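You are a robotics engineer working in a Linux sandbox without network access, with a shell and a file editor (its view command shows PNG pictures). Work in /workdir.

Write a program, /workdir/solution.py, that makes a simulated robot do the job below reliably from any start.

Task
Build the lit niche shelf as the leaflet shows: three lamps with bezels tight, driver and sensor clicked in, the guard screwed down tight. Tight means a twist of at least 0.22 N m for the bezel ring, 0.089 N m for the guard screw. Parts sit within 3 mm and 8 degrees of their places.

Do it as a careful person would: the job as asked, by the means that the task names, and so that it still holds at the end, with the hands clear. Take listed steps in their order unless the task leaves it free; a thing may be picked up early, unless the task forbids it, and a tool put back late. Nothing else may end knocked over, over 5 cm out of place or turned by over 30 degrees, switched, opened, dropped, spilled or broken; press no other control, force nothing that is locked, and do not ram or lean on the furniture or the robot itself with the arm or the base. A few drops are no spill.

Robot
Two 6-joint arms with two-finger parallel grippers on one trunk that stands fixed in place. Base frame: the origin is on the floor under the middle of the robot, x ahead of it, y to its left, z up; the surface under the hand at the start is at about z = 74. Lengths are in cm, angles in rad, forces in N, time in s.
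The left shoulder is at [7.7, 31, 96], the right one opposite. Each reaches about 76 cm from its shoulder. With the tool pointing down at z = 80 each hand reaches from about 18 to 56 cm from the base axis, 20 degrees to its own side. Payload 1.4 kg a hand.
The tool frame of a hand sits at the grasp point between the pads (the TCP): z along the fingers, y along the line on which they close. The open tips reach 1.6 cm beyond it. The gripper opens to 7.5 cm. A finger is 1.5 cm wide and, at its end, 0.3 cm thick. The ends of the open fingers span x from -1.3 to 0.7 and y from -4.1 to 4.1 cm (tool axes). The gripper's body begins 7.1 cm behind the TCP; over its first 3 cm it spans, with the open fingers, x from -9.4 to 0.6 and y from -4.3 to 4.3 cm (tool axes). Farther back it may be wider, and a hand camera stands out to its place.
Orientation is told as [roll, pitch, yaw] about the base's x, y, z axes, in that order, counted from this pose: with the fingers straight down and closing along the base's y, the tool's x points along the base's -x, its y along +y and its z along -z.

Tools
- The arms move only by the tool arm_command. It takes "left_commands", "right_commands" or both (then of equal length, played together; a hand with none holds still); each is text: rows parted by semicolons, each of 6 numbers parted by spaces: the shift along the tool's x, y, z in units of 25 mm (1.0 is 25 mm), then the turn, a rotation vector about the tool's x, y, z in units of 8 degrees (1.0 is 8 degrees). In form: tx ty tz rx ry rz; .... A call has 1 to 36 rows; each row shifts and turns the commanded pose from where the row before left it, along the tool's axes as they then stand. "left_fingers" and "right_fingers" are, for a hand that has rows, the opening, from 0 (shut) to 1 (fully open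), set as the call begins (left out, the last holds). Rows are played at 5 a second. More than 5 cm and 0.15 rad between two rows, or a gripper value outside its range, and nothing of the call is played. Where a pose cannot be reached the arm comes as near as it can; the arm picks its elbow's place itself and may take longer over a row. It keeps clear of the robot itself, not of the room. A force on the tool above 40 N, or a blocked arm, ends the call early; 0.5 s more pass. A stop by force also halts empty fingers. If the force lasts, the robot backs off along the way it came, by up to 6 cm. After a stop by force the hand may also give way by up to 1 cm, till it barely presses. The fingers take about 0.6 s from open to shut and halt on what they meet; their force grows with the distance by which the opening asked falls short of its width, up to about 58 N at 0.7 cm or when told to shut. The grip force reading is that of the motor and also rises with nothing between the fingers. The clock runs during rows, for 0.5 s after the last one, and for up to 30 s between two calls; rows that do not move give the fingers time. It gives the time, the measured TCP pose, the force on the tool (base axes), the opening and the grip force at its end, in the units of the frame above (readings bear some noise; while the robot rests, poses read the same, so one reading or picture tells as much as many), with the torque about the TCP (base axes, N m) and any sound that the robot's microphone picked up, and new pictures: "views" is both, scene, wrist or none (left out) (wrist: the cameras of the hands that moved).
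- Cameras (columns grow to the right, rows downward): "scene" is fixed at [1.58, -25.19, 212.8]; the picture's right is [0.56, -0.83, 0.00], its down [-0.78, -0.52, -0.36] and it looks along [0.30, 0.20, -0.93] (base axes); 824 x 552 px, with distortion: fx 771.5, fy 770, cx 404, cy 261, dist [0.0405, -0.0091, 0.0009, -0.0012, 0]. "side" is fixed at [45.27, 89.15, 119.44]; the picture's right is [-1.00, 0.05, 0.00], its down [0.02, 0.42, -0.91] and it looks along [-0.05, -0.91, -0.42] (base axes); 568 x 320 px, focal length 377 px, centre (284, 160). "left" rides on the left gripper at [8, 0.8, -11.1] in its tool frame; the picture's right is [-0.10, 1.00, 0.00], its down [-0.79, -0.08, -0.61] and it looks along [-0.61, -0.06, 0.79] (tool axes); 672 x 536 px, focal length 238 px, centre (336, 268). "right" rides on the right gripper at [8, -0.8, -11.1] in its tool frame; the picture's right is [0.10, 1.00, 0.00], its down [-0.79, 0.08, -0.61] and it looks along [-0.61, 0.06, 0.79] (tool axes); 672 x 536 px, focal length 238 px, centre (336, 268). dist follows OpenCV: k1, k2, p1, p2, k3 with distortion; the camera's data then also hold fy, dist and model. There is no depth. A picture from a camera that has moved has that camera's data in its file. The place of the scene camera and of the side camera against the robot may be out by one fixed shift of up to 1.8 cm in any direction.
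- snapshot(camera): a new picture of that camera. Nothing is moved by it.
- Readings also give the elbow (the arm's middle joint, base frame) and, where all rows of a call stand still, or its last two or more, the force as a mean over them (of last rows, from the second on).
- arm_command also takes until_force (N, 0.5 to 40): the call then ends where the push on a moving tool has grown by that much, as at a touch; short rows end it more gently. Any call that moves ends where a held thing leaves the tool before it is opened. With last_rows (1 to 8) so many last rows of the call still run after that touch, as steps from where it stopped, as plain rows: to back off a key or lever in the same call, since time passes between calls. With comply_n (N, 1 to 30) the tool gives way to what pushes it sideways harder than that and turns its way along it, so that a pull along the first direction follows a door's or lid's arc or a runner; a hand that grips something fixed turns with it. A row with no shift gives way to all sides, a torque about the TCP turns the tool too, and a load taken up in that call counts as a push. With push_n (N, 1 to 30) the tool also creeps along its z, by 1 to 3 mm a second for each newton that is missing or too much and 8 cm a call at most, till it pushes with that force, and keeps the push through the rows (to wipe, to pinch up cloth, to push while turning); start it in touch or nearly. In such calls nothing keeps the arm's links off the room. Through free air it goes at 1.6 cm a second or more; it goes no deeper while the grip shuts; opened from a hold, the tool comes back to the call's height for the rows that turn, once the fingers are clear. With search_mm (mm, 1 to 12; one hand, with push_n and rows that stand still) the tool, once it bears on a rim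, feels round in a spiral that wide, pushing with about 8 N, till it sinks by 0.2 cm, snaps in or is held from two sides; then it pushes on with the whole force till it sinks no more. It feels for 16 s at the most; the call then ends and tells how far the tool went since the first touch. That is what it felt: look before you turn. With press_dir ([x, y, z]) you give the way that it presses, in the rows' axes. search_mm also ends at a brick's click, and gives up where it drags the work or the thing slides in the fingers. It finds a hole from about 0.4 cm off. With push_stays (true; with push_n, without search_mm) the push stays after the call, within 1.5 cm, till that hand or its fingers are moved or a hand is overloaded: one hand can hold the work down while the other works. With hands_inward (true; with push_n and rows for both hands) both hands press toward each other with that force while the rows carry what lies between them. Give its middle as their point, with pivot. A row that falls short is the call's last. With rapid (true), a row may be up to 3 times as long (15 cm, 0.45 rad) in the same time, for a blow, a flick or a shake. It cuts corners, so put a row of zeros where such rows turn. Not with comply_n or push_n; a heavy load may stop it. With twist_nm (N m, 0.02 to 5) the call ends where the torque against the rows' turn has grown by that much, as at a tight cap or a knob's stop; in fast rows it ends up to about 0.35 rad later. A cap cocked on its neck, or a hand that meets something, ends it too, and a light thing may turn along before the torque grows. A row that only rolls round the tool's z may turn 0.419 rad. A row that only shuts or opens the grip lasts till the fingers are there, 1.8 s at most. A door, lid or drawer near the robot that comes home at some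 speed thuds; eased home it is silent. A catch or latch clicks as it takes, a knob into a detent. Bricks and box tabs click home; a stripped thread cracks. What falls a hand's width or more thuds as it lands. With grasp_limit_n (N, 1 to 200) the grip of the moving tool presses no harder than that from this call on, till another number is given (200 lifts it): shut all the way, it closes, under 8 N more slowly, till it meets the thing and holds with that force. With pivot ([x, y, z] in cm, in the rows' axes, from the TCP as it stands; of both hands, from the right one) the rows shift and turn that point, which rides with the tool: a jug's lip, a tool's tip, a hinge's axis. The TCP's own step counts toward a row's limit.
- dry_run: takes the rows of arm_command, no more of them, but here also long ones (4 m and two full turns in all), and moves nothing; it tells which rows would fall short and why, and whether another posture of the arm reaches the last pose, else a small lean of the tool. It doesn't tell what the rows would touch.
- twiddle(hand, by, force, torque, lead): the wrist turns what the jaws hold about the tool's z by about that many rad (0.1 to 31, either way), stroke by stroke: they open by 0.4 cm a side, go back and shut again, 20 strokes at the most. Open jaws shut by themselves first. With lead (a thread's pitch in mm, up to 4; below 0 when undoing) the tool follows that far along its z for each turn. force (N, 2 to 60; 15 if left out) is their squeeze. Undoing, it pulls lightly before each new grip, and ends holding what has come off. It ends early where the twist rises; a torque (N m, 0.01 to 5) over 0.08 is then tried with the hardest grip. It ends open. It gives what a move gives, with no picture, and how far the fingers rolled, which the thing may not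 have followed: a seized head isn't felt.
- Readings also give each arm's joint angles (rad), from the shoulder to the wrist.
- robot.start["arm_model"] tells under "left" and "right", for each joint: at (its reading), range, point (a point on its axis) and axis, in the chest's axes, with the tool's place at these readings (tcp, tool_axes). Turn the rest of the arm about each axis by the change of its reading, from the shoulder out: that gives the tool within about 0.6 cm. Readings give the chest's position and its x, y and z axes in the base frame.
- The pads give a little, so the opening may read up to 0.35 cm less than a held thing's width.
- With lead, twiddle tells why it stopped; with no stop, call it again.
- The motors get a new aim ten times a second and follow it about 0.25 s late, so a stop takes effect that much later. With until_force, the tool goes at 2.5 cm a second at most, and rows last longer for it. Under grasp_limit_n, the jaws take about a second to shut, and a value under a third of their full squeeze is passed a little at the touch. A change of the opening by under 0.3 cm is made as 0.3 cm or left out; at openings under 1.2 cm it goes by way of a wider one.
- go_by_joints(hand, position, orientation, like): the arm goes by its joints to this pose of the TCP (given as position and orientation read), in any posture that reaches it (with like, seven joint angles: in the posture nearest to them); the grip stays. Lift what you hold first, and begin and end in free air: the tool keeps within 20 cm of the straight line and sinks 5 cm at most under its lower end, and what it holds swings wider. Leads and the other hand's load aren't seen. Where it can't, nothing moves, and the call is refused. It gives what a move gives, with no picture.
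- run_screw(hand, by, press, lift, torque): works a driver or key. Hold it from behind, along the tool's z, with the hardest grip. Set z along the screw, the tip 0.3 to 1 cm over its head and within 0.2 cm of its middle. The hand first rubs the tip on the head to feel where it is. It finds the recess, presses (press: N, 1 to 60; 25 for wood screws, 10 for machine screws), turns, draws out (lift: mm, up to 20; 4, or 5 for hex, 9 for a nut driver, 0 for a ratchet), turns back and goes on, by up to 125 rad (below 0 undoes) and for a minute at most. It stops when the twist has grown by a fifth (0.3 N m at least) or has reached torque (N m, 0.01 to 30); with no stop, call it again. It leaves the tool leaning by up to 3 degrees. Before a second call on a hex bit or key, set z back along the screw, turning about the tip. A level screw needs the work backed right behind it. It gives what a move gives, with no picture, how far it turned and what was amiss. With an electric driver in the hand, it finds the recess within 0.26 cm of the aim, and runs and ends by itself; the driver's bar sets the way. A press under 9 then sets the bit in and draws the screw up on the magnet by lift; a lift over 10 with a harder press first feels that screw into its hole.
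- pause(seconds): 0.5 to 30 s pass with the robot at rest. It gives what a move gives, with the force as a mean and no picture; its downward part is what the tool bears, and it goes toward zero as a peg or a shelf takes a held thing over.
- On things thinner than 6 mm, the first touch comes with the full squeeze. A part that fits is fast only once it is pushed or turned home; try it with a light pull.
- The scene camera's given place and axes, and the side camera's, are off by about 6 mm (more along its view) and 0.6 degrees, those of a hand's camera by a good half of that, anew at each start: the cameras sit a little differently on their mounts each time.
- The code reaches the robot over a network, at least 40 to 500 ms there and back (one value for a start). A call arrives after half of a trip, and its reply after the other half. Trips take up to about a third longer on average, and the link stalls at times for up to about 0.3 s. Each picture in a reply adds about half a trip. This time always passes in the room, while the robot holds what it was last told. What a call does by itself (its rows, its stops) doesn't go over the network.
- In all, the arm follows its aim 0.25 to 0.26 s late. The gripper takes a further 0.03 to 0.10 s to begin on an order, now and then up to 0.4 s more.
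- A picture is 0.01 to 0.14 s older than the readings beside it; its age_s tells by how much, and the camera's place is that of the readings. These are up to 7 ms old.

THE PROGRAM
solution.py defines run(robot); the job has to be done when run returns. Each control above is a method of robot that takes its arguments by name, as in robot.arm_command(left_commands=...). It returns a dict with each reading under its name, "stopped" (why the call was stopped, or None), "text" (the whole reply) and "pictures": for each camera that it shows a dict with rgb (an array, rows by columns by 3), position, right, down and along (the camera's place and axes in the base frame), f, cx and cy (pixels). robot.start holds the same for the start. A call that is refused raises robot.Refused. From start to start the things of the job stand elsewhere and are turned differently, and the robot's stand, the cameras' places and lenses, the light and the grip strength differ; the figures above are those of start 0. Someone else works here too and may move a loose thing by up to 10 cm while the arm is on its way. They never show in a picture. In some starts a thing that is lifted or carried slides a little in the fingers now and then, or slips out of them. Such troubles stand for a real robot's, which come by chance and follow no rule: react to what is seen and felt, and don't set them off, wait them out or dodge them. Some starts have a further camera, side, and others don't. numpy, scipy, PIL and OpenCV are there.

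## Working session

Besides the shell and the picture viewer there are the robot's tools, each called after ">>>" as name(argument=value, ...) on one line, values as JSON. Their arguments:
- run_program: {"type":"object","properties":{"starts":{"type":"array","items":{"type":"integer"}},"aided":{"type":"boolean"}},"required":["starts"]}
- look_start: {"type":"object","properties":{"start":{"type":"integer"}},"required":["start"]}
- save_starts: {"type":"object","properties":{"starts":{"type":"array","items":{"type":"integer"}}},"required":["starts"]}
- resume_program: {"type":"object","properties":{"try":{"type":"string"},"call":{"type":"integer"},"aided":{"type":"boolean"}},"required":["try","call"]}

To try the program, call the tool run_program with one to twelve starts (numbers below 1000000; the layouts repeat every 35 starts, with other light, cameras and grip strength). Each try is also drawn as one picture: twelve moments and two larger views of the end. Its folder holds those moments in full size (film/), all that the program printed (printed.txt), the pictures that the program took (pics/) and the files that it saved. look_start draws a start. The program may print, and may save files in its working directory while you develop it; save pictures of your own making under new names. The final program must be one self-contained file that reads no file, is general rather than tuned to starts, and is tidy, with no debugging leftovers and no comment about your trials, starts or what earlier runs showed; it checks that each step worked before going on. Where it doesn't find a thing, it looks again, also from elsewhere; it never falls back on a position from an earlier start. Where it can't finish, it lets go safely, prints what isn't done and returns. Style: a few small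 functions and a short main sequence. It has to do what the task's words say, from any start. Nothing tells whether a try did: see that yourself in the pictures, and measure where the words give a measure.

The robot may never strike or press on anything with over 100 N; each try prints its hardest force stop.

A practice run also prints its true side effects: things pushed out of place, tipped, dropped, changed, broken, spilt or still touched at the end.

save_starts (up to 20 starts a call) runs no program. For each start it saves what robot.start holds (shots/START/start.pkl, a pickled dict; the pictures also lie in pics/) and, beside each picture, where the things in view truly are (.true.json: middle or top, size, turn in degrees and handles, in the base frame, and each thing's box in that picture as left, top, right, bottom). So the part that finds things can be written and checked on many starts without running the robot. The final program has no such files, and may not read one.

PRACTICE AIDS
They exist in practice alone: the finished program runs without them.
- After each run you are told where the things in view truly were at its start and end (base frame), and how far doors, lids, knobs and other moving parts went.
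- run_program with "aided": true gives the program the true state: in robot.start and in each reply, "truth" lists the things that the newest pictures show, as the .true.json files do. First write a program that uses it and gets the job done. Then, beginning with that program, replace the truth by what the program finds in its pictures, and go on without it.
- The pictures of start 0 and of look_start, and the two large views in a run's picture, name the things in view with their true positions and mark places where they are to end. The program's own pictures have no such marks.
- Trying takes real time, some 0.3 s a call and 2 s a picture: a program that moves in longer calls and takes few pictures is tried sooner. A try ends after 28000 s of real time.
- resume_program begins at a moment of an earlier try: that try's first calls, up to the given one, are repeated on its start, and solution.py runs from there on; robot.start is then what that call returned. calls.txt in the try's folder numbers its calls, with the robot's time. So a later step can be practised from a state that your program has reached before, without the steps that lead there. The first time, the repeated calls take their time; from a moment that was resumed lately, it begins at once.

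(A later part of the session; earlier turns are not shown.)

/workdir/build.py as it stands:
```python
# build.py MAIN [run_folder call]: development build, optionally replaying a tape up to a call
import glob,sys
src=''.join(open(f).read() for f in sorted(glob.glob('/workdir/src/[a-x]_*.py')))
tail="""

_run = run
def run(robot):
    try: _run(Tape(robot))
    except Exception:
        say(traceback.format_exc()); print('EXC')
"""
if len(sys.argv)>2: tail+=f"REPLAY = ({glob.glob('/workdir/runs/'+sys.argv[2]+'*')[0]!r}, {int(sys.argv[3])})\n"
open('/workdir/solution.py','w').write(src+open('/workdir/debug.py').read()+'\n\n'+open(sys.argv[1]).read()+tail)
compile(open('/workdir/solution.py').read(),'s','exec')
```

```bash
cd /workdir; ls; cat b.sh; wc -l src/*.py solution.py; cat y6.py; cat debug.py
```

```text
b.sh
base0.py
body.pkl
build.py
cal1.py
cal2.py
crop.py
data.py
debug.py
dev.py
e1.py
e2.py
e3.py
e4.py
e5.py
e6.py
e7.py
ed.py
edge0.py
fing.py
fing2.py
kin.pkl
kin0.py
kv.py
lag.py
layouts.pkl
mk.py
mock.py
mont.py
o.sh
pics
pv.py
runs
s.sh
scr.sh
shots
solution.py
src
src_036
src_039
src_040
src_041
src_042
src_042b
src_old
start0
stiff.py
sv.py
t1.py
t10.py
t11.py
t12.py
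t13.py
t14.py
t15.py
t16.py
t17.py
t18.py
t19.py
t2.py
t20.py
t21.py
t22.py
t23.py
t24.py
t25.py
t26.py
t27.py
t28.py
t29.py
t3.py
t30.py
t31.py
t32.py
t33.py
t34.py
t35.py
t36.py
t37.py
t38.py
t39.py
t4.py
t40.py
t41.py
t42.py
t43.py
t44.py
t45.py
t46.py
t47.py
t48.py
t49.py
t5.py
t50.py
t51.py
t52.py
t53.py
t54.py
t55.py
t56.py
t57.py
t58.py
t59.py
t6.py
t60.py
t61.py
t62.py
t63.py
t64.py
t65.py
t66.py
t67.py
t68.py
t69.py
t7.py
t70.py
t71.py
t72.py
t73.py
t74.py
t75.py
t76.py
t77.py
t78.py
t79.py
t8.py
t80.py
t81.py
t82.py
t83.py
t84.py
t85.py
t86.py
t87.py
t88.py
t9.py
truth.py
v
vis0.py
x1.py
x10.py
x11.py
x12.py
x13.py
x14.py
x2.py
x3.py
x4.py
x5.py
x6.py
x7.py
x8.py
x9.py
x9base.py
xcommon.py
y0.py
y1.py
y2.py
y3.py
y4.py
y5.py
y6.py
#!/bin/bash
cd /workdir && python3 build.py "$1" $2 $3
   188 src/a_geom.py
   180 src/b_vision.py
   212 src/c_models.py
   251 src/d_arm.py
   150 src/e_scene.py
   188 src/f_rig.py
   216 src/g_parts.py
   130 src/h_plan.py
   527 src/i_skills.py
   217 src/j_main.py
  2382 solution.py
  4641 total
def now(rig): return max(arm.reply['time_s'] for arm in rig.arms)
_persist = persist
def persist(rig, step, *a):
    name = step.__name__ if not a else (a[0].name if isinstance(a[0], Kind) else 'fix-' + a[0].kind.name.split()[-1]).split()[-1]
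    if a and isinstance(a[0], Kind): name += str([T is a[1] for T in a[0].seats].index(True))
    t = now(rig); say('=====', name, 'at', round(t), time.strftime('%H:%M:%S'), 'cpu', round(time.process_time()))
    try: _persist(rig, step, *a); say('##', name, 'OK', round(now(rig) - t))
    except MISHAPS as e: say('##', name, 'FAILED', e); raise
SIDE[0] = True; LIMIT[0] = 3300; TRIES = 6
_steps = steps_left
def steps_left(rig): return [s for s in _steps(rig) if 'guard' in s[0] or 'driver' in s[0]]
def twist_test(rig, part, tag, grips):
    out = np.sign(part.pose[0, 3] - POCKET[0]); facing = wrap(yaw_of(rig.shelf) + PI * (out < 0))
    w = Wrench(rig, part, carry(part.pose, [0.1 * out, 0, -0.5]), facing - span(1.7, 0.13)[6:], 1.35); arm = w.arm
    if tag == 'run':
        for _ in range(2): w.stroke(45, 2)
    for grip, thr in grips:
        arm.shut(grip); sq = arm.squeeze; y0 = yaw_of(arm.pose @ DOWN); tq = arm.reply[arm.side + '_ft_torque'][2]; lag = (arm.q - arm.aim)[5]; res = 'free'
        try: arm.send(w.aims(w.yaws[0] - 0.04 * np.arange(1, 25), 2), twist_nm=thr)
        except Stopped as e: res = 'STOP'
        yaw = yaw_of(arm.pose @ DOWN); part.turned += wrap(y0 - yaw)
        say('   TWIST', tag, thr, res, 'grip', sq, arm.width, 'turned %.2f' % wrap(y0 - yaw), 'tq', tq, arm.reply[arm.side + '_ft_torque'][2], 'lag %.0f %.0f' % (1e3 * lag, 1e3 * (arm.q - arm.aim)[5]))
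        arm.send(w.aims([yaw, yaw]), width=w.width)
        try: w.hop_back(int(np.argmin(abs(wrap(w.yaws - yaw)))))
        except Stopped: w.leave(); w.engage()
    w.leave()
_tighten = tighten_screw
def tighten_screw(rig, part):
    first = not any(p.fast for p in rig.fitted if p.kind is SCREW)
    if first and part.turned == 0: twist_test(rig, part, 'run', [(45, t) for t in (.04, .07, .1)])
    _tighten(rig, part)
    if first:
        with suppress(Trouble): twist_test(rig, part, 'tight', [(45, t) for t in (.07, .1, .13, .17, .22)] + [(56, .13), (56, .17)])
_move = move_shelf
def move_shelf(rig):
    _move(rig)
    if getattr(rig, 'tried', 0): return
    rig.tried = 1; rng = np.random.default_rng(int(rig.shelf[0, 3] * 1000)); gone = []
    for i in range(7):
        try:
            rig.strays = [p for p in rig.strays if all(p.distance(g) > 2 for g in gone)]
            part = find(rig, MODULE)
            if any(part.distance(g) < 2 for g in gone): break
            arm, grasp, _, _ = plan(rig, part, None); pick(rig, arm, part, grasp)
            g = Ground(rig, part); z = (TABLE, TRAY_TOP)[i % 2]
            ps = [p for p in g.free_places(MODULE, np.array([42, 35]), 40) if p[2] == z and p[1] > 10]
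            if not ps and z > TABLE: ps = [part.middle * [1, 1, 0] + z * Z] if rig.surface(part.middle) == z else [carry(rig.trays[0], [-3.5, 4.5, 0])]
            tilt = rng.choice([0, 0.08]); held = arm.pose @ arm.load.pose
            Ts = np.array([MODULE.resting(R, p) for p in ps[:5] for R in MODULE.on_side(12, tilt)])
            c = costs(arm, g, Ts @ inv(arm.load.pose), 5.8); T = Ts[np.argmin(c)]
            if np.isinf(c.min()): put(rig, arm); continue
            put(rig, arm, T); arm.look()
            t = min((x for x in arm.reply['truth'] if 'module' in x['name']), key=lambda x: norm(np.array(x['centre']) - T[:3, 3]))
            say('   MODULE', z, tilt, T[:2, 3], t['foot_top_z'])
            if t['foot_top_z'][1] < z + 2: gone.append(T[:3, 3]); rig.misses += [T] * 9
        except Trouble as e: say('   TROUBLE exp', e); recover(rig)


# ---- development only
import os, pickle, time, traceback
np.set_printoptions(precision=1, suppress=True, linewidth=200)
_out = open('out.txt', 'w'); _n = [0]; _calls = [0]; QUIET = set(); REPLAY = None; RIG = []; LIMIT = [5500]; SIDE = [False]
def say(*a): print(f'{_calls[0]:4d}', *a, file=_out, flush=True)
def keep(name, obj):
    _n[0] += 1
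    pickle.dump(obj, open(f'k{_n[0]:03d}_{name}.pkl', 'wb'))
def trace(what, *a):
    if what == 'send':
        r = a[0].reply
        extra = [l for l in r['text'].split('\n') if not l.startswith(('left_', 'right_', 'chest', 'time_s', 'stops so far')) and 'joints allow' not in l]
        if extra: say('   !', r['time_s'], a[0].side, extra)
    elif what == 'picture':
        name, arm, view, part = a
        d = dict(view.__dict__, image=None, rgb=cv2.imencode('.png', view.rgb, [cv2.IMWRITE_PNG_COMPRESSION, 1])[1], free=cv2.imencode('.png', view.free.astype(np.uint8))[1])
        pickle.dump(dict(view=d, hand=arm.pose, width=arm.width, side=arm.side, kind=part.kind.name, pose=part.pose, truth=arm.reply.get('truth'), shelf=RIG[0].shelf), open(f'p{_calls[0]:04d}_{name}_{part.kind.name.split()[-1]}.pkl', 'wb'))
    elif what in QUIET: pass
    elif what == 'rig': RIG.append(a[0])
    elif what == 'side':
        arm, T, way, go = a
        if go and SIDE[0]:
            p0 = arm.pose[:3, 3]
            arm.send([arm.aim_at(move(*way * s) @ T) for s in (.25, .5, .75, 1.0)], rest=1)
            say('   side', np.array([(arm.pose[:3, 3] - p0) @ way * 10, (arm.pose[2, 3] - p0[2]) * 10]))
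            arm.send([arm.aim_at(move(*way * s) @ T) for s in (.5, 0)], rest=1)
    elif what.startswith('TROUBLE') and not isinstance(a[0], Trouble): say('   TROUBLE Error', traceback.format_exc())
    else: say('  ', what, *a)
class Tape:
    def __init__(self, robot):
        self.robot, self.file, self.old = robot, open('tape.pkl', 'wb'), []
        self.Refused = getattr(robot, 'Refused', Exception)
        if REPLAY:
            f = open(REPLAY[0] + '/tape.pkl', 'rb')
            try:
                while len(self.old) <= REPLAY[1]: self.old.append(pickle.load(f))
            except EOFError: pass
        self.start = self.serve('start', {})
    def serve(self, name, args):
        if self.old:
            was, old_args, reply = self.old.pop(0)
            assert was == name, (was, name, _calls[0])
            pickle.dump((was, old_args, reply), self.file); self.file.flush()
            for cam, p in reply.get('pictures', {}).items():
                p['rgb'] = cv2.imdecode(p['rgb'], 1)
            return reply
        reply = self.robot.start if name == 'start' else getattr(self.robot, name)(**args)
        light = dict(reply, pictures={c: dict(p, rgb=cv2.imencode('.png', p['rgb'], [cv2.IMWRITE_PNG_COMPRESSION, 1])[1]) for c, p in reply.get('pictures', {}).items()})
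        pickle.dump((name, args, light), self.file); self.file.flush()
        return reply
    def __getattr__(self, name):
        def call(**args):
            reply = self.serve(name, args); _calls[0] += 1
            if reply.get('time_s', 0) > LIMIT[0]: raise KeyError('time limit')
            return reply
        return call
```

>>> run_program(starts=[0,5,7,11,13,15,19,20,22,24,31,34], aided=true)

```text
start 0: the program ran to its end; ended at 2345 s after 830 calls; force stops 0; side effects: none; picture: runs/043_start0/film.png
truly, at the start (base frame, cm): niche shelf middle [49.8, -0.9, 75.4], turned -8.0 degrees; lamp housing middle [37.5, 40.0, 76.2], turned -90.0 degrees; light module middle [47.8, 38.8, 76.2], turned 115.0 degrees; diffuser middle [61.2, 41.1, 75.3], turned -63.0 degrees; lamp housing middle [37.5, 31.0, 76.2], turned -90.0 degrees; light module middle [48.3, 15.4, 75.2], turned 24.0 degrees; diffuser middle [59.3, 31.1, 75.5], turned 105.0 degrees; lamp housing middle [37.5, 22.0, 76.2], turned -90.0 degrees; light module middle [47.2, 22.0, 76.2], turned -90.0 degrees; diffuser middle [60.9, 17.5, 75.1], turned -72.0 degrees; driver guard middle [51.6, -27.6, 75.5], turned -93.0 degrees; bezel ring middle [37.7, -22.4, 76.0], turned 82.0 degrees; bezel ring middle [36.3, -30.0, 76.0], turned -93.0 degrees; bezel ring middle [32.5, -43.3, 75.7], turned -165.0 degrees; plug-in driver middle [44.6, -25.2, 76.6], turned -93.0 degrees; touch sensor middle [50.3, -47.8, 75.1], turned 146.0 degrees
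truly, at the end (base frame, cm): niche shelf middle [33.6, 0.3, 75.4], turned 91.0 degrees; lamp housing middle [37.5, 40.0, 76.2], turned -90.0 degrees; light module middle [47.8, 38.8, 76.2], turned 115.0 degrees; diffuser middle [61.2, 41.1, 75.3], turned -63.0 degrees; lamp housing middle [37.5, 31.0, 76.2], turned -90.0 degrees; light module middle [48.4, -2.9, 72.5], turned 37.0 degrees; diffuser middle [59.3, 31.1, 75.5], turned 105.0 degrees; lamp housing middle [37.5, 22.0, 76.2], turned -90.0 degrees; light module middle [37.3, 48.9, 75.2], turned -90.0 degrees; diffuser middle [60.9, 17.5, 75.1], turned -72.0 degrees; driver guard middle [28.9, -3.0, 77.4], turned -89.0 degrees; bezel ring middle [37.4, -22.4, 76.0], turned 83.0 degrees; bezel ring middle [36.1, -30.1, 76.0], turned -93.0 degrees; bezel ring middle [32.3, -43.3, 75.7], turned -163.0 degrees; plug-in driver middle [28.8, -3.0, 76.2], turned 91.0 degrees; touch sensor middle [50.3, -47.8, 75.1], turned 146.0 degrees

start 5: the program ran to its end; ended at 3304 s after 1340 calls; force stops 0; side effects: niche screw1 on the floor; picture: runs/043_start5/film.png
truly, at the start (base frame, cm): niche shelf middle [58.1, -3.7, 75.4], turned -171.0 degrees; lamp housing middle [40.8, 39.7, 76.2], turned -86.0 degrees; light module middle [55.2, 43.3, 76.1], turned 122.0 degrees; diffuser middle [75.5, 28.8, 74.6], turned -18.0 degrees; lamp housing middle [41.4, 30.7, 76.2], turned -86.0 degrees; light module middle [51.2, 31.4, 76.2], turned -86.0 degrees; diffuser middle [59.1, 32.0, 75.5], turned -86.0 degrees; lamp housing middle [42.1, 21.8, 76.2], turned -86.0 degrees; light module middle [51.8, 22.5, 76.2], turned -86.0 degrees; diffuser middle [66.2, 17.4, 74.6], turned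 -51.0 degrees; driver guard middle [56.3, -27.7, 75.5], turned -90.0 degrees; bezel ring middle [41.1, -22.0, 76.0], turned -90.0 degrees; bezel ring middle [41.2, -31.0, 76.0], turned -90.0 degrees; bezel ring middle [36.5, -44.0, 75.7], turned 21.0 degrees; plug-in driver middle [49.1, -25.7, 76.6], turned -90.0 degrees; touch sensor middle [47.8, -42.1, 76.0], turned 51.0 degrees
truly, at the end (base frame, cm): niche shelf middle [38.1, 0.4, 75.4], turned 91.0 degrees; lamp housing middle [40.8, 39.7, 76.2], turned -86.0 degrees; light module middle [55.2, 43.3, 76.1], turned 122.0 degrees; diffuser middle [75.5, 28.8, 74.6], turned -18.0 degrees; lamp housing middle [41.5, 30.7, 76.2], turned -86.0 degrees; light module middle [51.2, 31.4, 76.2], turned -86.0 degrees; diffuser middle [59.1, 32.0, 75.5], turned -86.0 degrees; lamp housing middle [42.1, 21.8, 76.2], turned -86.0 degrees; light module middle [37.7, 47.6, 75.2], turned -180.0 degrees; diffuser middle [66.2, 17.4, 74.6], turned -51.0 degrees; driver guard middle [33.4, -2.8, 77.4], turned -88.0 degrees; bezel ring middle [42.8, -21.9, 76.0], turned -87.0 degrees; bezel ring middle [43.2, -30.9, 76.0], turned -87.0 degrees; bezel ring middle [37.0, -44.4, 75.6], turned 8.0 degrees; plug-in driver middle [33.4, -2.8, 76.2], turned 91.0 degrees; touch sensor middle [50.3, -41.8, 76.0], turned 53.0 degrees
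EXC

start 7: the program ran to its end; ended at 2540 s after 994 calls; force stops 0; side effects: none; picture: runs/043_start7/film.png
truly, at the start (base frame, cm): niche shelf middle [44.6, 12.7, 75.4], turned 10.0 degrees; lamp housing middle [36.5, 48.3, 76.2], turned -88.0 degrees; light module middle [46.2, 48.7, 76.2], turned -88.0 degrees; diffuser middle [58.1, 49.9, 75.5], turned -122.0 degrees; lamp housing middle [36.8, 39.4, 76.2], turned -88.0 degrees; light module middle [46.5, 39.7, 76.2], turned -88.0 degrees; diffuser middle [54.5, 39.9, 75.5], turned -88.0 degrees; lamp housing middle [37.1, 30.4, 76.2], turned -88.0 degrees; light module middle [45.8, 26.8, 75.8], turned 179.0 degrees; diffuser middle [66.6, 34.4, 74.6], turned 46.0 degrees; driver guard middle [51.1, -17.8, 75.5], turned -90.0 degrees; bezel ring middle [36.0, -12.0, 76.0], turned -90.0 degrees; bezel ring middle [36.5, -22.4, 76.0], turned -90.0 degrees; bezel ring middle [34.2, -31.5, 76.0], turned 80.0 degrees; plug-in driver middle [44.0, -15.8, 76.6], turned -90.0 degrees; touch sensor middle [44.8, -38.5, 75.1], turned 165.0 degrees
truly, at the end (base frame, cm): niche shelf middle [33.7, 9.5, 75.4], turned 91.0 degrees; lamp housing middle [36.5, 48.3, 76.2], turned -88.0 degrees; light module middle [46.2, 48.7, 76.2], turned -88.0 degrees; diffuser middle [58.1, 49.9, 75.5], turned -122.0 degrees; lamp housing middle [36.8, 39.4, 76.2], turned -88.0 degrees; light module middle [46.5, 39.7, 76.2], turned -88.0 degrees; diffuser middle [54.5, 39.9, 75.5], turned -88.0 degrees; lamp housing middle [37.1, 30.4, 76.2], turned -88.0 degrees; light module middle [36.5, 57.6, 75.2], turned 60.0 degrees; diffuser middle [66.6, 34.4, 74.6], turned 46.0 degrees; driver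 guard middle [29.0, 6.2, 77.4], turned -89.0 degrees; bezel ring middle [33.1, -10.8, 76.0], turned -87.0 degrees; bezel ring middle [34.2, -21.2, 76.0], turned -87.0 degrees; bezel ring middle [32.4, -30.4, 76.0], turned 83.0 degrees; plug-in driver middle [28.9, 6.2, 76.2], turned 91.0 degrees; touch sensor middle [44.8, -38.5, 75.1], turned 165.0 degrees

start 11: the program ran to its end; ended at 895 s after 348 calls; force stops 1, the hardest at 42 N; side effects: none; picture: runs/043_start11/film.png
truly, at the start (base frame, cm): niche shelf middle [56.2, 0.5, 75.4], turned 28.0 degrees; lamp housing middle [42.9, 39.4, 76.2], turned -90.0 degrees; light module middle [52.7, 39.4, 76.2], turned -90.0 degrees; diffuser middle [65.1, 38.9, 75.5], turned -89.0 degrees; lamp housing middle [43.0, 30.4, 76.2], turned -90.0 degrees; light module middle [52.7, 30.4, 76.2], turned -90.0 degrees; diffuser middle [60.7, 30.4, 75.5], turned -90.0 degrees; lamp housing middle [43.0, 21.4, 76.2], turned -90.0 degrees; light module middle [52.7, 21.4, 76.2], turned -90.0 degrees; diffuser middle [63.5, 23.4, 75.5], turned -67.0 degrees; driver guard middle [56.8, -24.3, 75.5], turned 89.0 degrees; bezel ring middle [41.4, -21.1, 76.0], turned -93.0 degrees; bezel ring middle [42.3, -29.9, 76.0], turned 91.0 degrees; bezel ring middle [40.2, -43.5, 75.9], turned 36.0 degrees; plug-in driver middle [49.2, -25.3, 76.6], turned -93.0 degrees; touch sensor middle [49.6, -42.5, 76.0], turned 3.0 degrees
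truly, at the end (base frame, cm): niche shelf middle [37.9, -0.5, 75.4], turned 91.0 degrees; lamp housing middle [42.9, 39.4, 76.2], turned -90.0 degrees; light module middle [52.7, 39.4, 76.2], turned -90.0 degrees; diffuser middle [65.1, 38.9, 75.5], turned -89.0 degrees; lamp housing middle [43.0, 30.4, 76.2], turned -90.0 degrees; light module middle [52.7, 30.4, 76.2], turned -90.0 degrees; diffuser middle [60.7, 30.4, 75.5], turned -90.0 degrees; lamp housing middle [43.0, 21.4, 76.2], turned -90.0 degrees; light module middle [38.3, 47.3, 75.2], turned -1.0 degrees; diffuser middle [63.5, 23.4, 75.5], turned -67.0 degrees; driver guard middle [56.8, -24.3, 75.5], turned 89.0 degrees; bezel ring middle [41.4, -21.1, 76.0], turned -93.0 degrees; bezel ring middle [42.3, -29.9, 76.0], turned 91.0 degrees; bezel ring middle [40.2, -43.5, 75.9], turned 36.0 degrees; plug-in driver middle [33.1, -3.4, 76.9], turned 91.0 degrees; touch sensor middle [49.6, -42.5, 76.0], turned 3.0 degrees
Stopped: no hand reaches far enough
Not done: seating a plug-in driver, fastening a plug-in driver, seating a driver guard, seating a guard screw, seating a guard screw, fastening a guard screw, fastening a guard screw

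start 13: the program ran to its end; ended at 2301 s after 779 calls; force stops 0; side effects: none; picture: runs/043_start13/film.png
truly, at the start (base frame, cm): niche shelf middle [41.2, 2.7, 75.4], turned -160.0 degrees; lamp housing middle [32.5, 45.0, 76.2], turned -90.0 degrees; light module middle [40.9, 49.2, 75.5], turned 75.0 degrees; diffuser middle [50.2, 45.0, 75.5], turned -90.0 degrees; lamp housing middle [32.5, 36.0, 76.2], turned -90.0 degrees; light module middle [40.6, 33.2, 76.1], turned -147.0 degrees; diffuser middle [52.2, 35.6, 75.5], turned -9.0 degrees; lamp housing middle [32.5, 27.0, 76.2], turned -90.0 degrees; light module middle [42.2, 27.0, 76.2], turned -90.0 degrees; diffuser middle [64.4, 30.9, 74.6], turned -92.0 degrees; driver guard middle [46.1, -22.8, 75.5], turned -90.0 degrees; bezel ring middle [31.0, -17.0, 76.0], turned -90.0 degrees; bezel ring middle [31.0, -26.0, 76.0], turned -90.0 degrees; bezel ring middle [27.6, -35.2, 76.0], turned -13.0 degrees; plug-in driver middle [38.4, -24.2, 76.6], turned -107.0 degrees; touch sensor middle [25.6, -24.2, 75.1], turned -6.0 degrees
truly, at the end (base frame, cm): niche shelf middle [32.1, 4.1, 75.4], turned 88.0 degrees; lamp housing middle [32.5, 45.0, 76.2], turned -90.0 degrees; light module middle [40.9, 49.2, 75.5], turned 75.0 degrees; diffuser middle [50.2, 45.0, 75.5], turned -90.0 degrees; lamp housing middle [32.5, 36.0, 76.2], turned -90.0 degrees; light module middle [29.1, 53.7, 75.2], turned -180.0 degrees; diffuser middle [52.2, 35.6, 75.5], turned -9.0 degrees; lamp housing middle [32.5, 27.0, 76.2], turned -90.0 degrees; light module middle [42.2, 27.0, 76.2], turned -90.0 degrees; diffuser middle [64.4, 30.9, 74.6], turned -92.0 degrees; driver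 guard middle [27.2, 1.1, 77.4], turned -92.0 degrees; bezel ring middle [31.0, -17.0, 76.0], turned -90.0 degrees; bezel ring middle [31.0, -26.0, 76.0], turned -90.0 degrees; bezel ring middle [27.6, -35.2, 76.0], turned -13.0 degrees; plug-in driver middle [27.2, 1.1, 76.2], turned 88.0 degrees; touch sensor middle [25.6, -24.2, 75.1], turned -6.0 degrees

start 15: the program ran to its end; ended at 3162 s after 1341 calls; force stops 0; side effects: niche screw0 on the floor; picture: runs/043_start15/film.png
truly, at the start (base frame, cm): niche shelf middle [52.6, -4.4, 75.4], turned 7.0 degrees; lamp housing middle [31.4, 43.1, 76.0], turned -56.0 degrees; light module middle [46.3, 42.9, 76.1], turned -144.0 degrees; diffuser middle [55.7, 40.3, 75.5], turned -93.0 degrees; lamp housing middle [37.5, 32.2, 76.2], turned -93.0 degrees; light module middle [36.7, 23.3, 76.1], turned 176.0 degrees; diffuser middle [57.4, 33.1, 75.5], turned -111.0 degrees; lamp housing middle [60.6, 13.2, 75.3], turned 145.0 degrees; light module middle [43.2, 23.8, 76.1], turned -130.0 degrees; diffuser middle [70.1, 25.8, 74.6], turned -75.0 degrees; driver guard middle [51.1, -27.8, 75.5], turned -90.0 degrees; bezel ring middle [36.0, -22.0, 76.0], turned -90.0 degrees; bezel ring middle [36.0, -31.0, 76.0], turned -90.0 degrees; bezel ring middle [36.0, -40.0, 76.0], turned -90.0 degrees; plug-in driver middle [44.0, -25.8, 76.6], turned -90.0 degrees; touch sensor middle [41.9, -40.5, 76.0], turned -176.0 degrees
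truly, at the end (base frame, cm): niche shelf middle [33.2, 1.2, 75.4], turned 91.0 degrees; lamp housing middle [31.3, 43.1, 76.0], turned -56.0 degrees; light module middle [46.3, 42.9, 76.1], turned -144.0 degrees; diffuser middle [55.7, 40.3, 75.5], turned -93.0 degrees; lamp housing middle [37.5, 32.2, 76.2], turned -93.0 degrees; light module middle [36.7, 23.3, 76.1], turned 176.0 degrees; diffuser middle [57.4, 33.1, 75.5], turned -111.0 degrees; lamp housing middle [61.9, 4.0, 75.3], turned 150.0 degrees; light module middle [32.0, 51.7, 75.2], turned -29.0 degrees; diffuser middle [69.2, 25.1, 74.6], turned -69.0 degrees; driver guard middle [28.4, -2.0, 77.4], turned -88.0 degrees; bezel ring middle [36.0, -22.0, 76.0], turned -90.0 degrees; bezel ring middle [36.0, -31.0, 76.0], turned -90.0 degrees; bezel ring middle [36.0, -40.0, 76.0], turned -90.0 degrees; plug-in driver middle [28.5, -2.1, 76.2], turned 91.0 degrees; touch sensor middle [41.9, -40.5, 76.0], turned -176.0 degrees
Stopped: no loose guard screw is in sight
Not done: seating a guard screw, fastening a guard screw, fastening a guard screw

start 19: the program ran to its end; ended at 2873 s after 1061 calls; force stops 0; side effects: none; picture: runs/043_start19/film.png
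truly, at the start (base frame, cm): niche shelf middle [52.5, 0.0, 75.4], turned -156.0 degrees; lamp housing middle [42.0, 37.9, 76.2], turned -90.0 degrees; light module middle [50.9, 39.0, 76.2], turned -30.0 degrees; diffuser middle [59.7, 37.9, 75.5], turned -90.0 degrees; lamp housing middle [42.0, 28.9, 76.2], turned -90.0 degrees; light module middle [51.2, 26.3, 76.2], turned 70.0 degrees; diffuser middle [64.1, 30.4, 75.5], turned 141.0 degrees; lamp housing middle [41.9, 19.9, 76.2], turned -90.0 degrees; light module middle [49.2, 19.7, 76.1], turned -162.0 degrees; diffuser middle [71.2, 19.6, 74.6], turned 140.0 degrees; driver guard middle [56.1, -27.8, 75.5], turned -90.0 degrees; bezel ring middle [41.0, -22.0, 76.0], turned -90.0 degrees; bezel ring middle [41.0, -31.0, 76.0], turned -90.0 degrees; bezel ring middle [36.9, -39.1, 76.0], turned -57.0 degrees; plug-in driver middle [49.0, -25.8, 76.6], turned -90.0 degrees; touch sensor middle [50.0, -34.6, 76.0], turned -52.0 degrees
truly, at the end (base frame, cm): niche shelf middle [36.7, 0.0, 75.4], turned 91.0 degrees; lamp housing middle [42.2, 38.2, 76.2], turned -90.0 degrees; light module middle [51.2, 39.7, 76.2], turned -25.0 degrees; diffuser middle [59.9, 38.1, 75.5], turned -90.0 degrees; lamp housing middle [42.2, 29.2, 76.2], turned -90.0 degrees; light module middle [51.3, 26.5, 76.2], turned 70.0 degrees; diffuser middle [64.3, 30.7, 75.5], turned 141.0 degrees; lamp housing middle [42.1, 20.2, 76.2], turned -90.0 degrees; light module middle [37.7, 47.4, 75.2], turned 30.0 degrees; diffuser middle [71.2, 19.6, 74.6], turned 140.0 degrees; driver guard middle [32.0, -3.2, 77.4], turned 91.0 degrees; bezel ring middle [40.4, -20.3, 76.0], turned -88.0 degrees; bezel ring middle [40.8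, -29.3, 76.0], turned -88.0 degrees; bezel ring middle [37.1, -37.5, 76.0], turned -55.0 degrees; plug-in driver middle [31.9, -3.3, 76.2], turned 91.0 degrees; touch sensor middle [50.0, -32.4, 76.0], turned -50.0 degrees

start 20: the program ran to its end; ended at 2654 s after 1040 calls; force stops 0; side effects: none; picture: runs/043_start20/film.png
truly, at the start (base frame, cm): niche shelf middle [48.5, 9.6, 75.4], turned 0.0 degrees; lamp housing middle [30.9, 52.6, 76.0], turned -45.0 degrees; light module middle [46.1, 55.5, 75.2], turned 136.0 degrees; diffuser middle [59.7, 51.2, 75.5], turned -170.0 degrees; lamp housing middle [37.5, 41.0, 76.2], turned -90.0 degrees; light module middle [46.7, 37.6, 76.1], turned -7.0 degrees; diffuser middle [55.2, 41.0, 75.5], turned -90.0 degrees; lamp housing middle [37.5, 32.0, 76.2], turned -90.0 degrees; light module middle [50.8, 25.0, 75.2], turned 125.0 degrees; diffuser middle [71.8, 35.6, 74.6], turned -143.0 degrees; driver guard middle [52.1, -22.9, 75.5], turned 86.0 degrees; bezel ring middle [36.2, -5.0, 75.1], turned -163.0 degrees; bezel ring middle [36.0, -21.0, 76.0], turned -90.0 degrees; bezel ring middle [33.2, -32.5, 75.9], turned 15.0 degrees; plug-in driver middle [44.0, -15.8, 76.6], turned -90.0 degrees; touch sensor middle [57.1, -38.0, 75.1], turned -102.0 degrees
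truly, at the end (base frame, cm): niche shelf middle [33.1, 10.5, 75.4], turned 92.0 degrees; lamp housing middle [30.5, 52.2, 76.0], turned -44.0 degrees; light module middle [46.1, 55.5, 75.2], turned 136.0 degrees; diffuser middle [59.7, 51.2, 75.5], turned -170.0 degrees; lamp housing middle [37.5, 41.0, 76.2], turned -90.0 degrees; light module middle [32.5, 57.7, 73.7], turned -131.0 degrees; diffuser middle [55.2, 41.0, 75.5], turned -90.0 degrees; lamp housing middle [37.5, 32.0, 76.2], turned -90.0 degrees; light module middle [47.2, 23.6, 75.2], turned 151.0 degrees; diffuser middle [71.8, 35.6, 74.6], turned -143.0 degrees; driver guard middle [28.5, 7.2, 77.4], turned 92.0 degrees; bezel ring middle [41.4, -40.0, 75.1], turned 17.0 degrees; bezel ring middle [36.1, -19.9, 76.0], turned -89.0 degrees; bezel ring middle [33.1, -31.9, 75.8], turned 24.0 degrees; plug-in driver middle [28.4, 7.2, 76.2], turned 92.0 degrees; touch sensor middle [57.1, -38.0, 75.1], turned -102.0 degrees

start 22: the program ran to its end; ended at 3303 s after 1376 calls; force stops 0; side effects: none; picture: runs/043_start22/film.png
truly, at the start (base frame, cm): niche shelf middle [54.2, 0.5, 75.4], turned -164.0 degrees; lamp housing middle [42.5, 40.0, 76.2], turned -90.0 degrees; light module middle [52.2, 40.0, 76.2], turned -90.0 degrees; diffuser middle [80.1, 27.8, 74.6], turned 149.0 degrees; lamp housing middle [42.5, 31.0, 76.2], turned -90.0 degrees; light module middle [53.3, 27.1, 76.1], turned 114.0 degrees; diffuser middle [62.9, 32.3, 75.5], turned 2.0 degrees; lamp housing middle [42.5, 22.0, 76.2], turned -90.0 degrees; light module middle [54.0, 19.0, 76.1], turned 69.0 degrees; diffuser middle [63.9, 22.6, 75.5], turned -55.0 degrees; driver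 guard middle [56.1, -27.8, 75.5], turned -90.0 degrees; bezel ring middle [41.9, -22.9, 76.0], turned -157.0 degrees; bezel ring middle [41.0, -31.0, 76.0], turned -90.0 degrees; bezel ring middle [42.4, -44.5, 75.9], turned 121.0 degrees; plug-in driver middle [49.0, -25.8, 76.6], turned -90.0 degrees; touch sensor middle [51.7, -47.9, 75.1], turned -56.0 degrees
truly, at the end (base frame, cm): niche shelf middle [38.1, 0.5, 75.4], turned 89.0 degrees; lamp housing middle [42.5, 40.0, 76.2], turned -90.0 degrees; light module middle [52.2, 40.0, 76.2], turned -90.0 degrees; diffuser middle [80.1, 27.8, 74.6], turned 149.0 degrees; lamp housing middle [42.5, 31.0, 76.2], turned -90.0 degrees; light module middle [53.3, 27.1, 76.1], turned 114.0 degrees; diffuser middle [62.9, 32.3, 75.5], turned 2.0 degrees; lamp housing middle [42.5, 22.0, 76.2], turned -90.0 degrees; light module middle [35.2, 48.3, 75.2], turned 30.0 degrees; diffuser middle [63.9, 22.6, 75.5], turned -55.0 degrees; driver guard middle [33.2, -2.5, 77.4], turned -91.0 degrees; bezel ring middle [42.3, -25.0, 76.0], turned -153.0 degrees; bezel ring middle [41.8, -33.1, 76.0], turned -87.0 degrees; bezel ring middle [44.1, -46.5, 75.9], turned 124.0 degrees; plug-in driver middle [33.2, -2.6, 76.2], turned 89.0 degrees; touch sensor middle [51.7, -47.9, 75.1], turned -56.0 degrees
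EXC

start 24: the program ran to its end; ended at 938 s after 394 calls; force stops 2, the hardest at 42 N; side effects: none; picture: runs/043_start24/film.png
truly, at the start (base frame, cm): niche shelf middle [54.1, 13.1, 75.4], turned 165.0 degrees; lamp housing middle [42.5, 50.0, 76.2], turned -90.0 degrees; light module middle [54.0, 55.3, 75.3], turned 89.0 degrees; diffuser middle [76.1, 46.8, 74.6], turned 143.0 degrees; lamp housing middle [42.5, 41.0, 76.2], turned -90.0 degrees; light module middle [58.7, 29.9, 76.1], turned -169.0 degrees; diffuser middle [58.0, 39.7, 75.5], turned -33.0 degrees; lamp housing middle [42.5, 32.0, 76.2], turned -90.0 degrees; light module middle [52.2, 32.0, 76.2], turned -90.0 degrees; diffuser middle [71.2, 37.9, 74.6], turned -89.0 degrees; driver guard middle [65.6, -4.1, 74.6], turned -179.0 degrees; bezel ring middle [49.8, -4.4, 75.1], turned 35.0 degrees; bezel ring middle [41.0, -21.0, 76.0], turned -90.0 degrees; bezel ring middle [42.5, -28.6, 76.0], turned 13.0 degrees; plug-in driver middle [49.0, -15.8, 76.6], turned -90.0 degrees; touch sensor middle [48.6, -31.4, 76.0], turned 159.0 degrees
truly, at the end (base frame, cm): niche shelf middle [38.1, 10.3, 75.4], turned 88.0 degrees; lamp housing middle [42.5, 50.0, 76.2], turned -90.0 degrees; light module middle [54.0, 55.3, 75.3], turned 89.0 degrees; diffuser middle [76.1, 46.8, 74.6], turned 143.0 degrees; lamp housing middle [42.5, 41.0, 76.2], turned -90.0 degrees; light module middle [42.2, 59.0, 75.2], turned 150.0 degrees; diffuser middle [58.0, 39.7, 75.5], turned -33.0 degrees; lamp housing middle [42.5, 32.0, 76.2], turned -90.0 degrees; light module middle [52.2, 32.0, 76.2], turned -90.0 degrees; diffuser middle [71.2, 37.9, 74.6], turned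 -89.0 degrees; driver guard middle [65.6, -4.1, 74.6], turned -179.0 degrees; bezel ring middle [35.3, -39.7, 75.1], turned 35.0 degrees; bezel ring middle [41.0, -21.0, 76.0], turned -90.0 degrees; bezel ring middle [42.5, -28.6, 76.0], turned 13.0 degrees; plug-in driver middle [33.2, 7.9, 77.0], turned 88.0 degrees; touch sensor middle [48.6, -31.4, 76.0], turned 159.0 degrees
Stopped: no hand reaches far enough
Not done: seating a plug-in driver, fastening a plug-in driver, seating a driver guard, seating a guard screw, seating a guard screw, fastening a guard screw, fastening a guard screw

start 31: the program ran to its end; ended at 3068 s after 1374 calls; force stops 0; side effects: none; picture: runs/043_start31/film.png
truly, at the start (base frame, cm): niche shelf middle [52.3, 4.7, 75.4], turned -173.0 degrees; lamp housing middle [30.0, 50.3, 75.7], turned 51.0 degrees; light module middle [47.8, 49.3, 75.5], turned -123.0 degrees; diffuser middle [74.4, 35.4, 74.6], turned -43.0 degrees; lamp housing middle [37.5, 36.0, 76.2], turned -90.0 degrees; light module middle [50.9, 38.0, 76.1], turned -94.0 degrees; diffuser middle [59.5, 35.3, 75.5], turned -35.0 degrees; lamp housing middle [37.5, 27.0, 76.2], turned -90.0 degrees; light module middle [47.2, 27.0, 76.2], turned -90.0 degrees; diffuser middle [59.7, 21.5, 75.1], turned 123.0 degrees; driver guard middle [51.1, -22.8, 75.5], turned -90.0 degrees; bezel ring middle [36.0, -17.0, 76.0], turned -90.0 degrees; bezel ring middle [36.0, -26.0, 76.0], turned -90.0 degrees; bezel ring middle [32.5, -38.6, 75.7], turned 15.0 degrees; plug-in driver middle [44.0, -20.8, 76.6], turned -90.0 degrees; touch sensor middle [48.8, -36.9, 76.0], turned -168.0 degrees
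truly, at the end (base frame, cm): niche shelf middle [33.5, 4.4, 75.4], turned 87.0 degrees; lamp housing middle [30.0, 50.3, 75.7], turned 51.0 degrees; light module middle [47.8, 49.3, 75.5], turned -123.0 degrees; diffuser middle [74.4, 35.4, 74.6], turned -43.0 degrees; lamp housing middle [37.5, 36.0, 76.2], turned -90.0 degrees; light module middle [48.4, 18.5, 75.2], turned 90.0 degrees; diffuser middle [59.5, 35.3, 75.5], turned -35.0 degrees; lamp housing middle [37.5, 27.0, 76.2], turned -90.0 degrees; light module middle [41.2, 52.6, 73.7], turned -99.0 degrees; diffuser middle [59.7, 21.5, 75.1], turned 123.0 degrees; driver guard middle [28.4, 1.5, 77.4], turned -93.0 degrees; bezel ring middle [36.0, -17.0, 76.0], turned -90.0 degrees; bezel ring middle [36.0, -26.0, 76.0], turned -90.0 degrees; bezel ring middle [32.5, -38.6, 75.7], turned 15.0 degrees; plug-in driver middle [28.5, 1.5, 76.2], turned 87.0 degrees; touch sensor middle [48.8, -36.9, 76.0], turned -168.0 degrees
Stopped: the guard screw is not where it was
Not done: seating a guard screw, fastening a guard screw, fastening a guard screw

start 34: the program ran to its end; ended at 2949 s after 1180 calls; force stops 0; side effects: niche led1 on the floor; picture: runs/043_start34/film.png
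truly, at the start (base frame, cm): niche shelf middle [56.2, -4.0, 75.4], turned -15.0 degrees; lamp housing middle [42.7, 40.6, 76.2], turned -91.0 degrees; light module middle [52.7, 37.4, 76.1], turned -101.0 degrees; diffuser middle [66.0, 42.1, 75.3], turned 89.0 degrees; lamp housing middle [42.5, 31.6, 76.2], turned -91.0 degrees; light module middle [40.7, 14.3, 75.2], turned -83.0 degrees; diffuser middle [60.3, 31.3, 75.5], turned -91.0 degrees; lamp housing middle [42.4, 22.6, 76.2], turned -91.0 degrees; light module middle [52.9, 24.8, 76.2], turned 57.0 degrees; diffuser middle [66.2, 17.9, 75.1], turned 67.0 degrees; driver guard middle [56.1, -27.8, 75.5], turned -90.0 degrees; bezel ring middle [41.0, -22.0, 76.0], turned -90.0 degrees; bezel ring middle [41.0, -31.0, 76.0], turned -90.0 degrees; bezel ring middle [49.6, -44.4, 75.9], turned 17.0 degrees; plug-in driver middle [49.0, -25.8, 76.6], turned -90.0 degrees; touch sensor middle [58.5, -43.2, 76.0], turned -59.0 degrees
truly, at the end (base frame, cm): niche shelf middle [39.1, -1.0, 75.4], turned 95.0 degrees; lamp housing middle [42.7, 40.6, 76.2], turned -91.0 degrees; light module middle [70.0, 30.5, 75.2], turned 179.0 degrees; diffuser middle [66.0, 42.1, 75.3], turned 89.0 degrees; lamp housing middle [42.6, 31.6, 76.2], turned -91.0 degrees; light module middle [187.5, -217.9, 2.1], turned 83.0 degrees; diffuser middle [62.3, 29.7, 75.5], turned -128.0 degrees; lamp housing middle [42.4, 22.6, 76.2], turned -91.0 degrees; light module middle [36.7, 48.8, 72.5], turned -77.0 degrees; diffuser middle [66.2, 17.9, 75.1], turned 67.0 degrees; driver guard middle [34.6, -4.6, 77.4], turned -85.0 degrees; bezel ring middle [42.2, -21.9, 76.0], turned -89.0 degrees; bezel ring middle [42.3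, -30.9, 76.0], turned -89.0 degrees; bezel ring middle [50.7, -44.7, 75.8], turned 7.0 degrees; plug-in driver middle [34.5, -4.6, 76.2], turned 95.0 degrees; touch sensor middle [59.9, -42.9, 76.0], turned -58.0 degrees
```

```bash
cd /workdir; for s in 0 5 7 11 13 15 19 20 22 24 31 34; do echo "== $s"; grep -h "MODULE" runs/043_start$s/out.txt | cut -c1-100; done
```

```text
== 0
  71    MODULE 74.0 0.08 [32.  48.3] [74.0, 76.4]
  92    MODULE 74.9 0.0 [52.2 33.8] [74.9, 77.3]
 112    MODULE 74.0 0.0 [32.  48.2] [74.0, 76.4]
 132    MODULE 74.9 0.08 [52.4 28.8] [74.9, 77.3]
 152    MODULE 74.0 0.0 [32.  48.2] [74.0, 76.4]
 173    MODULE 74.9 0.08 [52.4 28.8] [74.9, 77.3]
 194    MODULE 74.0 0.08 [37.  49.2] [74.0, 76.4]
== 5
  68    MODULE 74.0 0.0 [37.5 47.5] [74.0, 76.4]
  88    MODULE 74.9 0.08 [46.3 35.3] [74.9, 77.3]
 108    MODULE 74.0 0.08 [37.4 47.5] [74.0, 76.4]
 128    MODULE 74.9 0.08 [46.3 35.3] [74.9, 77.3]
 148    MODULE 74.0 0.0 [37.5 47.5] [74.0, 76.5]
 168    MODULE 74.9 0.0 [46.4 35.3] [74.9, 77.3]
 188    MODULE 74.0 0.0 [37.5 47.5] [74.0, 76.4]
== 7
  70    MODULE 74.0 0.0 [42.  56.5] [74.0, 76.4]
  90    MODULE 74.9 0.08 [51.5 34.6] [74.9, 77.3]
 111    MODULE 74.0 0.0 [37.  57.5] [74.0, 76.4]
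 131    MODULE 74.9 0.0 [51.5 34.5] [74.9, 77.3]
 151    MODULE 74.0 0.08 [37.  57.4] [74.0, 76.4]
 171    MODULE 74.9 0.08 [51.5 34.4] [74.9, 77.3]
 192    MODULE 74.0 0.0 [37.  57.5] [74.0, 76.4]
== 11
  67    MODULE 74.0 0.0 [38.2 47.2] [74.0, 76.4]
  87    MODULE 74.9 0.0 [47.4 34.5] [74.9, 77.3]
 107    MODULE 74.0 0.08 [38.2 47.2] [74.0, 76.4]
 127    MODULE 74.9 0.0 [47.4 34.5] [74.9, 77.3]
 147    MODULE 74.0 0.08 [38.2 47.2] [74.0, 76.4]
 167    MODULE 74.9 0.08 [47.4 34.4] [74.9, 77.3]
 187    MODULE 74.0 0.08 [38.2 47.2] [74.0, 76.4]
== 13
  68    MODULE 74.0 0.08 [46.7 18.6] [74.0, 76.4]
  88    MODULE 74.9 0.0 [46.2 39.8] [74.9, 77.3]
 108    MODULE 74.0 0.08 [33.9 53.2] [74.0, 76.4]
 128    MODULE 74.9 0.0 [46.2 39.8] [74.9, 77.3]
 148    MODULE 74.0 0.08 [34.  53.2] [74.0, 76.4]
 168    MODULE 74.9 0.08 [46.2 39.7] [74.9, 77.3]
 188    MODULE 74.0 0.0 [29.  53.5] [74.0, 76.4]
== 15
  70    MODULE 74.0 0.0 [32.  51.8] [74.0, 76.4]
  91    MODULE 74.9 0.0 [51.8 29.2] [74.9, 77.3]
 111    MODULE 74.0 0.08 [32.  51.7] [74.0, 76.4]
 132    MODULE 74.9 0.08 [51.7 29.3] [74.9, 77.3]
 152    MODULE 74.0 0.08 [36.9 50.5] [74.0, 76.4]
 172    MODULE 74.9 0.0 [51.8 29.2] [74.9, 77.3]
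 192    MODULE 74.0 0.08 [31.9 51.5] [74.0, 76.4]
== 19
  67    MODULE 74.0 0.08 [37.8 46.9] [74.0, 76.4]
  86    MODULE 74.9 0.08 [47.  34.4] [74.9, 77.3]
 106    MODULE 74.0 0.08 [37.7 47. ] [74.0, 76.4]
 126    MODULE 74.9 0.0 [47.1 34.3] [74.9, 77.3]
 145    MODULE 74.0 0.0 [37.8 47. ] [74.0, 76.4]
 165    MODULE 74.9 0.08 [47.  34.3] [74.9, 77.3]
 185    MODULE 74.0 0.0 [37.8 47. ] [74.0, 76.4]
== 20
  89    MODULE 74.0 0.0 [34.2 58.8] [74.0, 76.4]
 110    MODULE 74.9 0.0 [52.  34.5] [74.9, 77.3]
 130    MODULE 74.0 0.08 [34.2 58.7] [74.0, 76.4]
 150    MODULE 74.9 0.08 [52.  34.4] [74.9, 77.3]
 171    MODULE 74.0 0.0 [34.2 58.2] [72.5, 74.9]
 207    MODULE 74.0 0.08 [46.9 23.3] [74.0, 76.4]
== 22
  66    MODULE 74.0 0.08 [45.5 49.1] [74.0, 76.4]
  86    MODULE 74.9 0.08 [47.6 36.2] [74.9, 77.3]
 106    MODULE 74.0 0.08 [35.2 48.5] [74.0, 76.4]
 126    MODULE 74.9 0.0 [47.7 36.3] [74.9, 77.3]
 146    MODULE 74.0 0.08 [35.2 48.5] [74.0, 76.4]
 165    MODULE 74.9 0.08 [47.6 36.3] [74.9, 77.3]
 185    MODULE 74.0 0.08 [35.2 48.5] [74.0, 76.4]
== 24
  88    MODULE 74.0 0.0 [40.2 58.8] [74.0, 76.4]
 108    MODULE 74.9 0.0 [47.5 46. ] [74.9, 77.3]
 128    MODULE 74.0 0.0 [42. 59.] [74.0, 76.4]
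 148    MODULE 74.9 0.08 [47.4 46. ] [74.9, 77.3]
 168    MODULE 74.0 0.0 [42. 59.] [74.0, 76.4]
 188    MODULE 74.9 0.08 [47.4 46. ] [74.9, 77.3]
 208    MODULE 74.0 0.0 [42. 59.] [74.0, 76.4]
== 31
 101    MODULE 74.0 0.0 [41.8 53. ] [74.0, 76.4]
 122    MODULE 74.9 0.0 [52.  30.8] [74.3, 77.9]
 142    MODULE 74.0 0.08 [48.2 13.6] [74.0, 76.4]
 162    MODULE 74.9 0.08 [51.9 30.8] [74.9, 77.3]
 183    MODULE 74.0 0.08 [41.7 53. ] [72.4, 74.8]
 202    MODULE 74.9 0.08 [51.8 31.3] [74.9, 77.3]
 222    MODULE 74.0 0.08 [48.5 18.4] [74.0, 76.4]
== 34
 114    MODULE 74.9 0.0 [52.8 25. ] [74.8, 77.5]
 134    MODULE 74.0 0.0 [37.  48.8] [72.4, 74.8]
```

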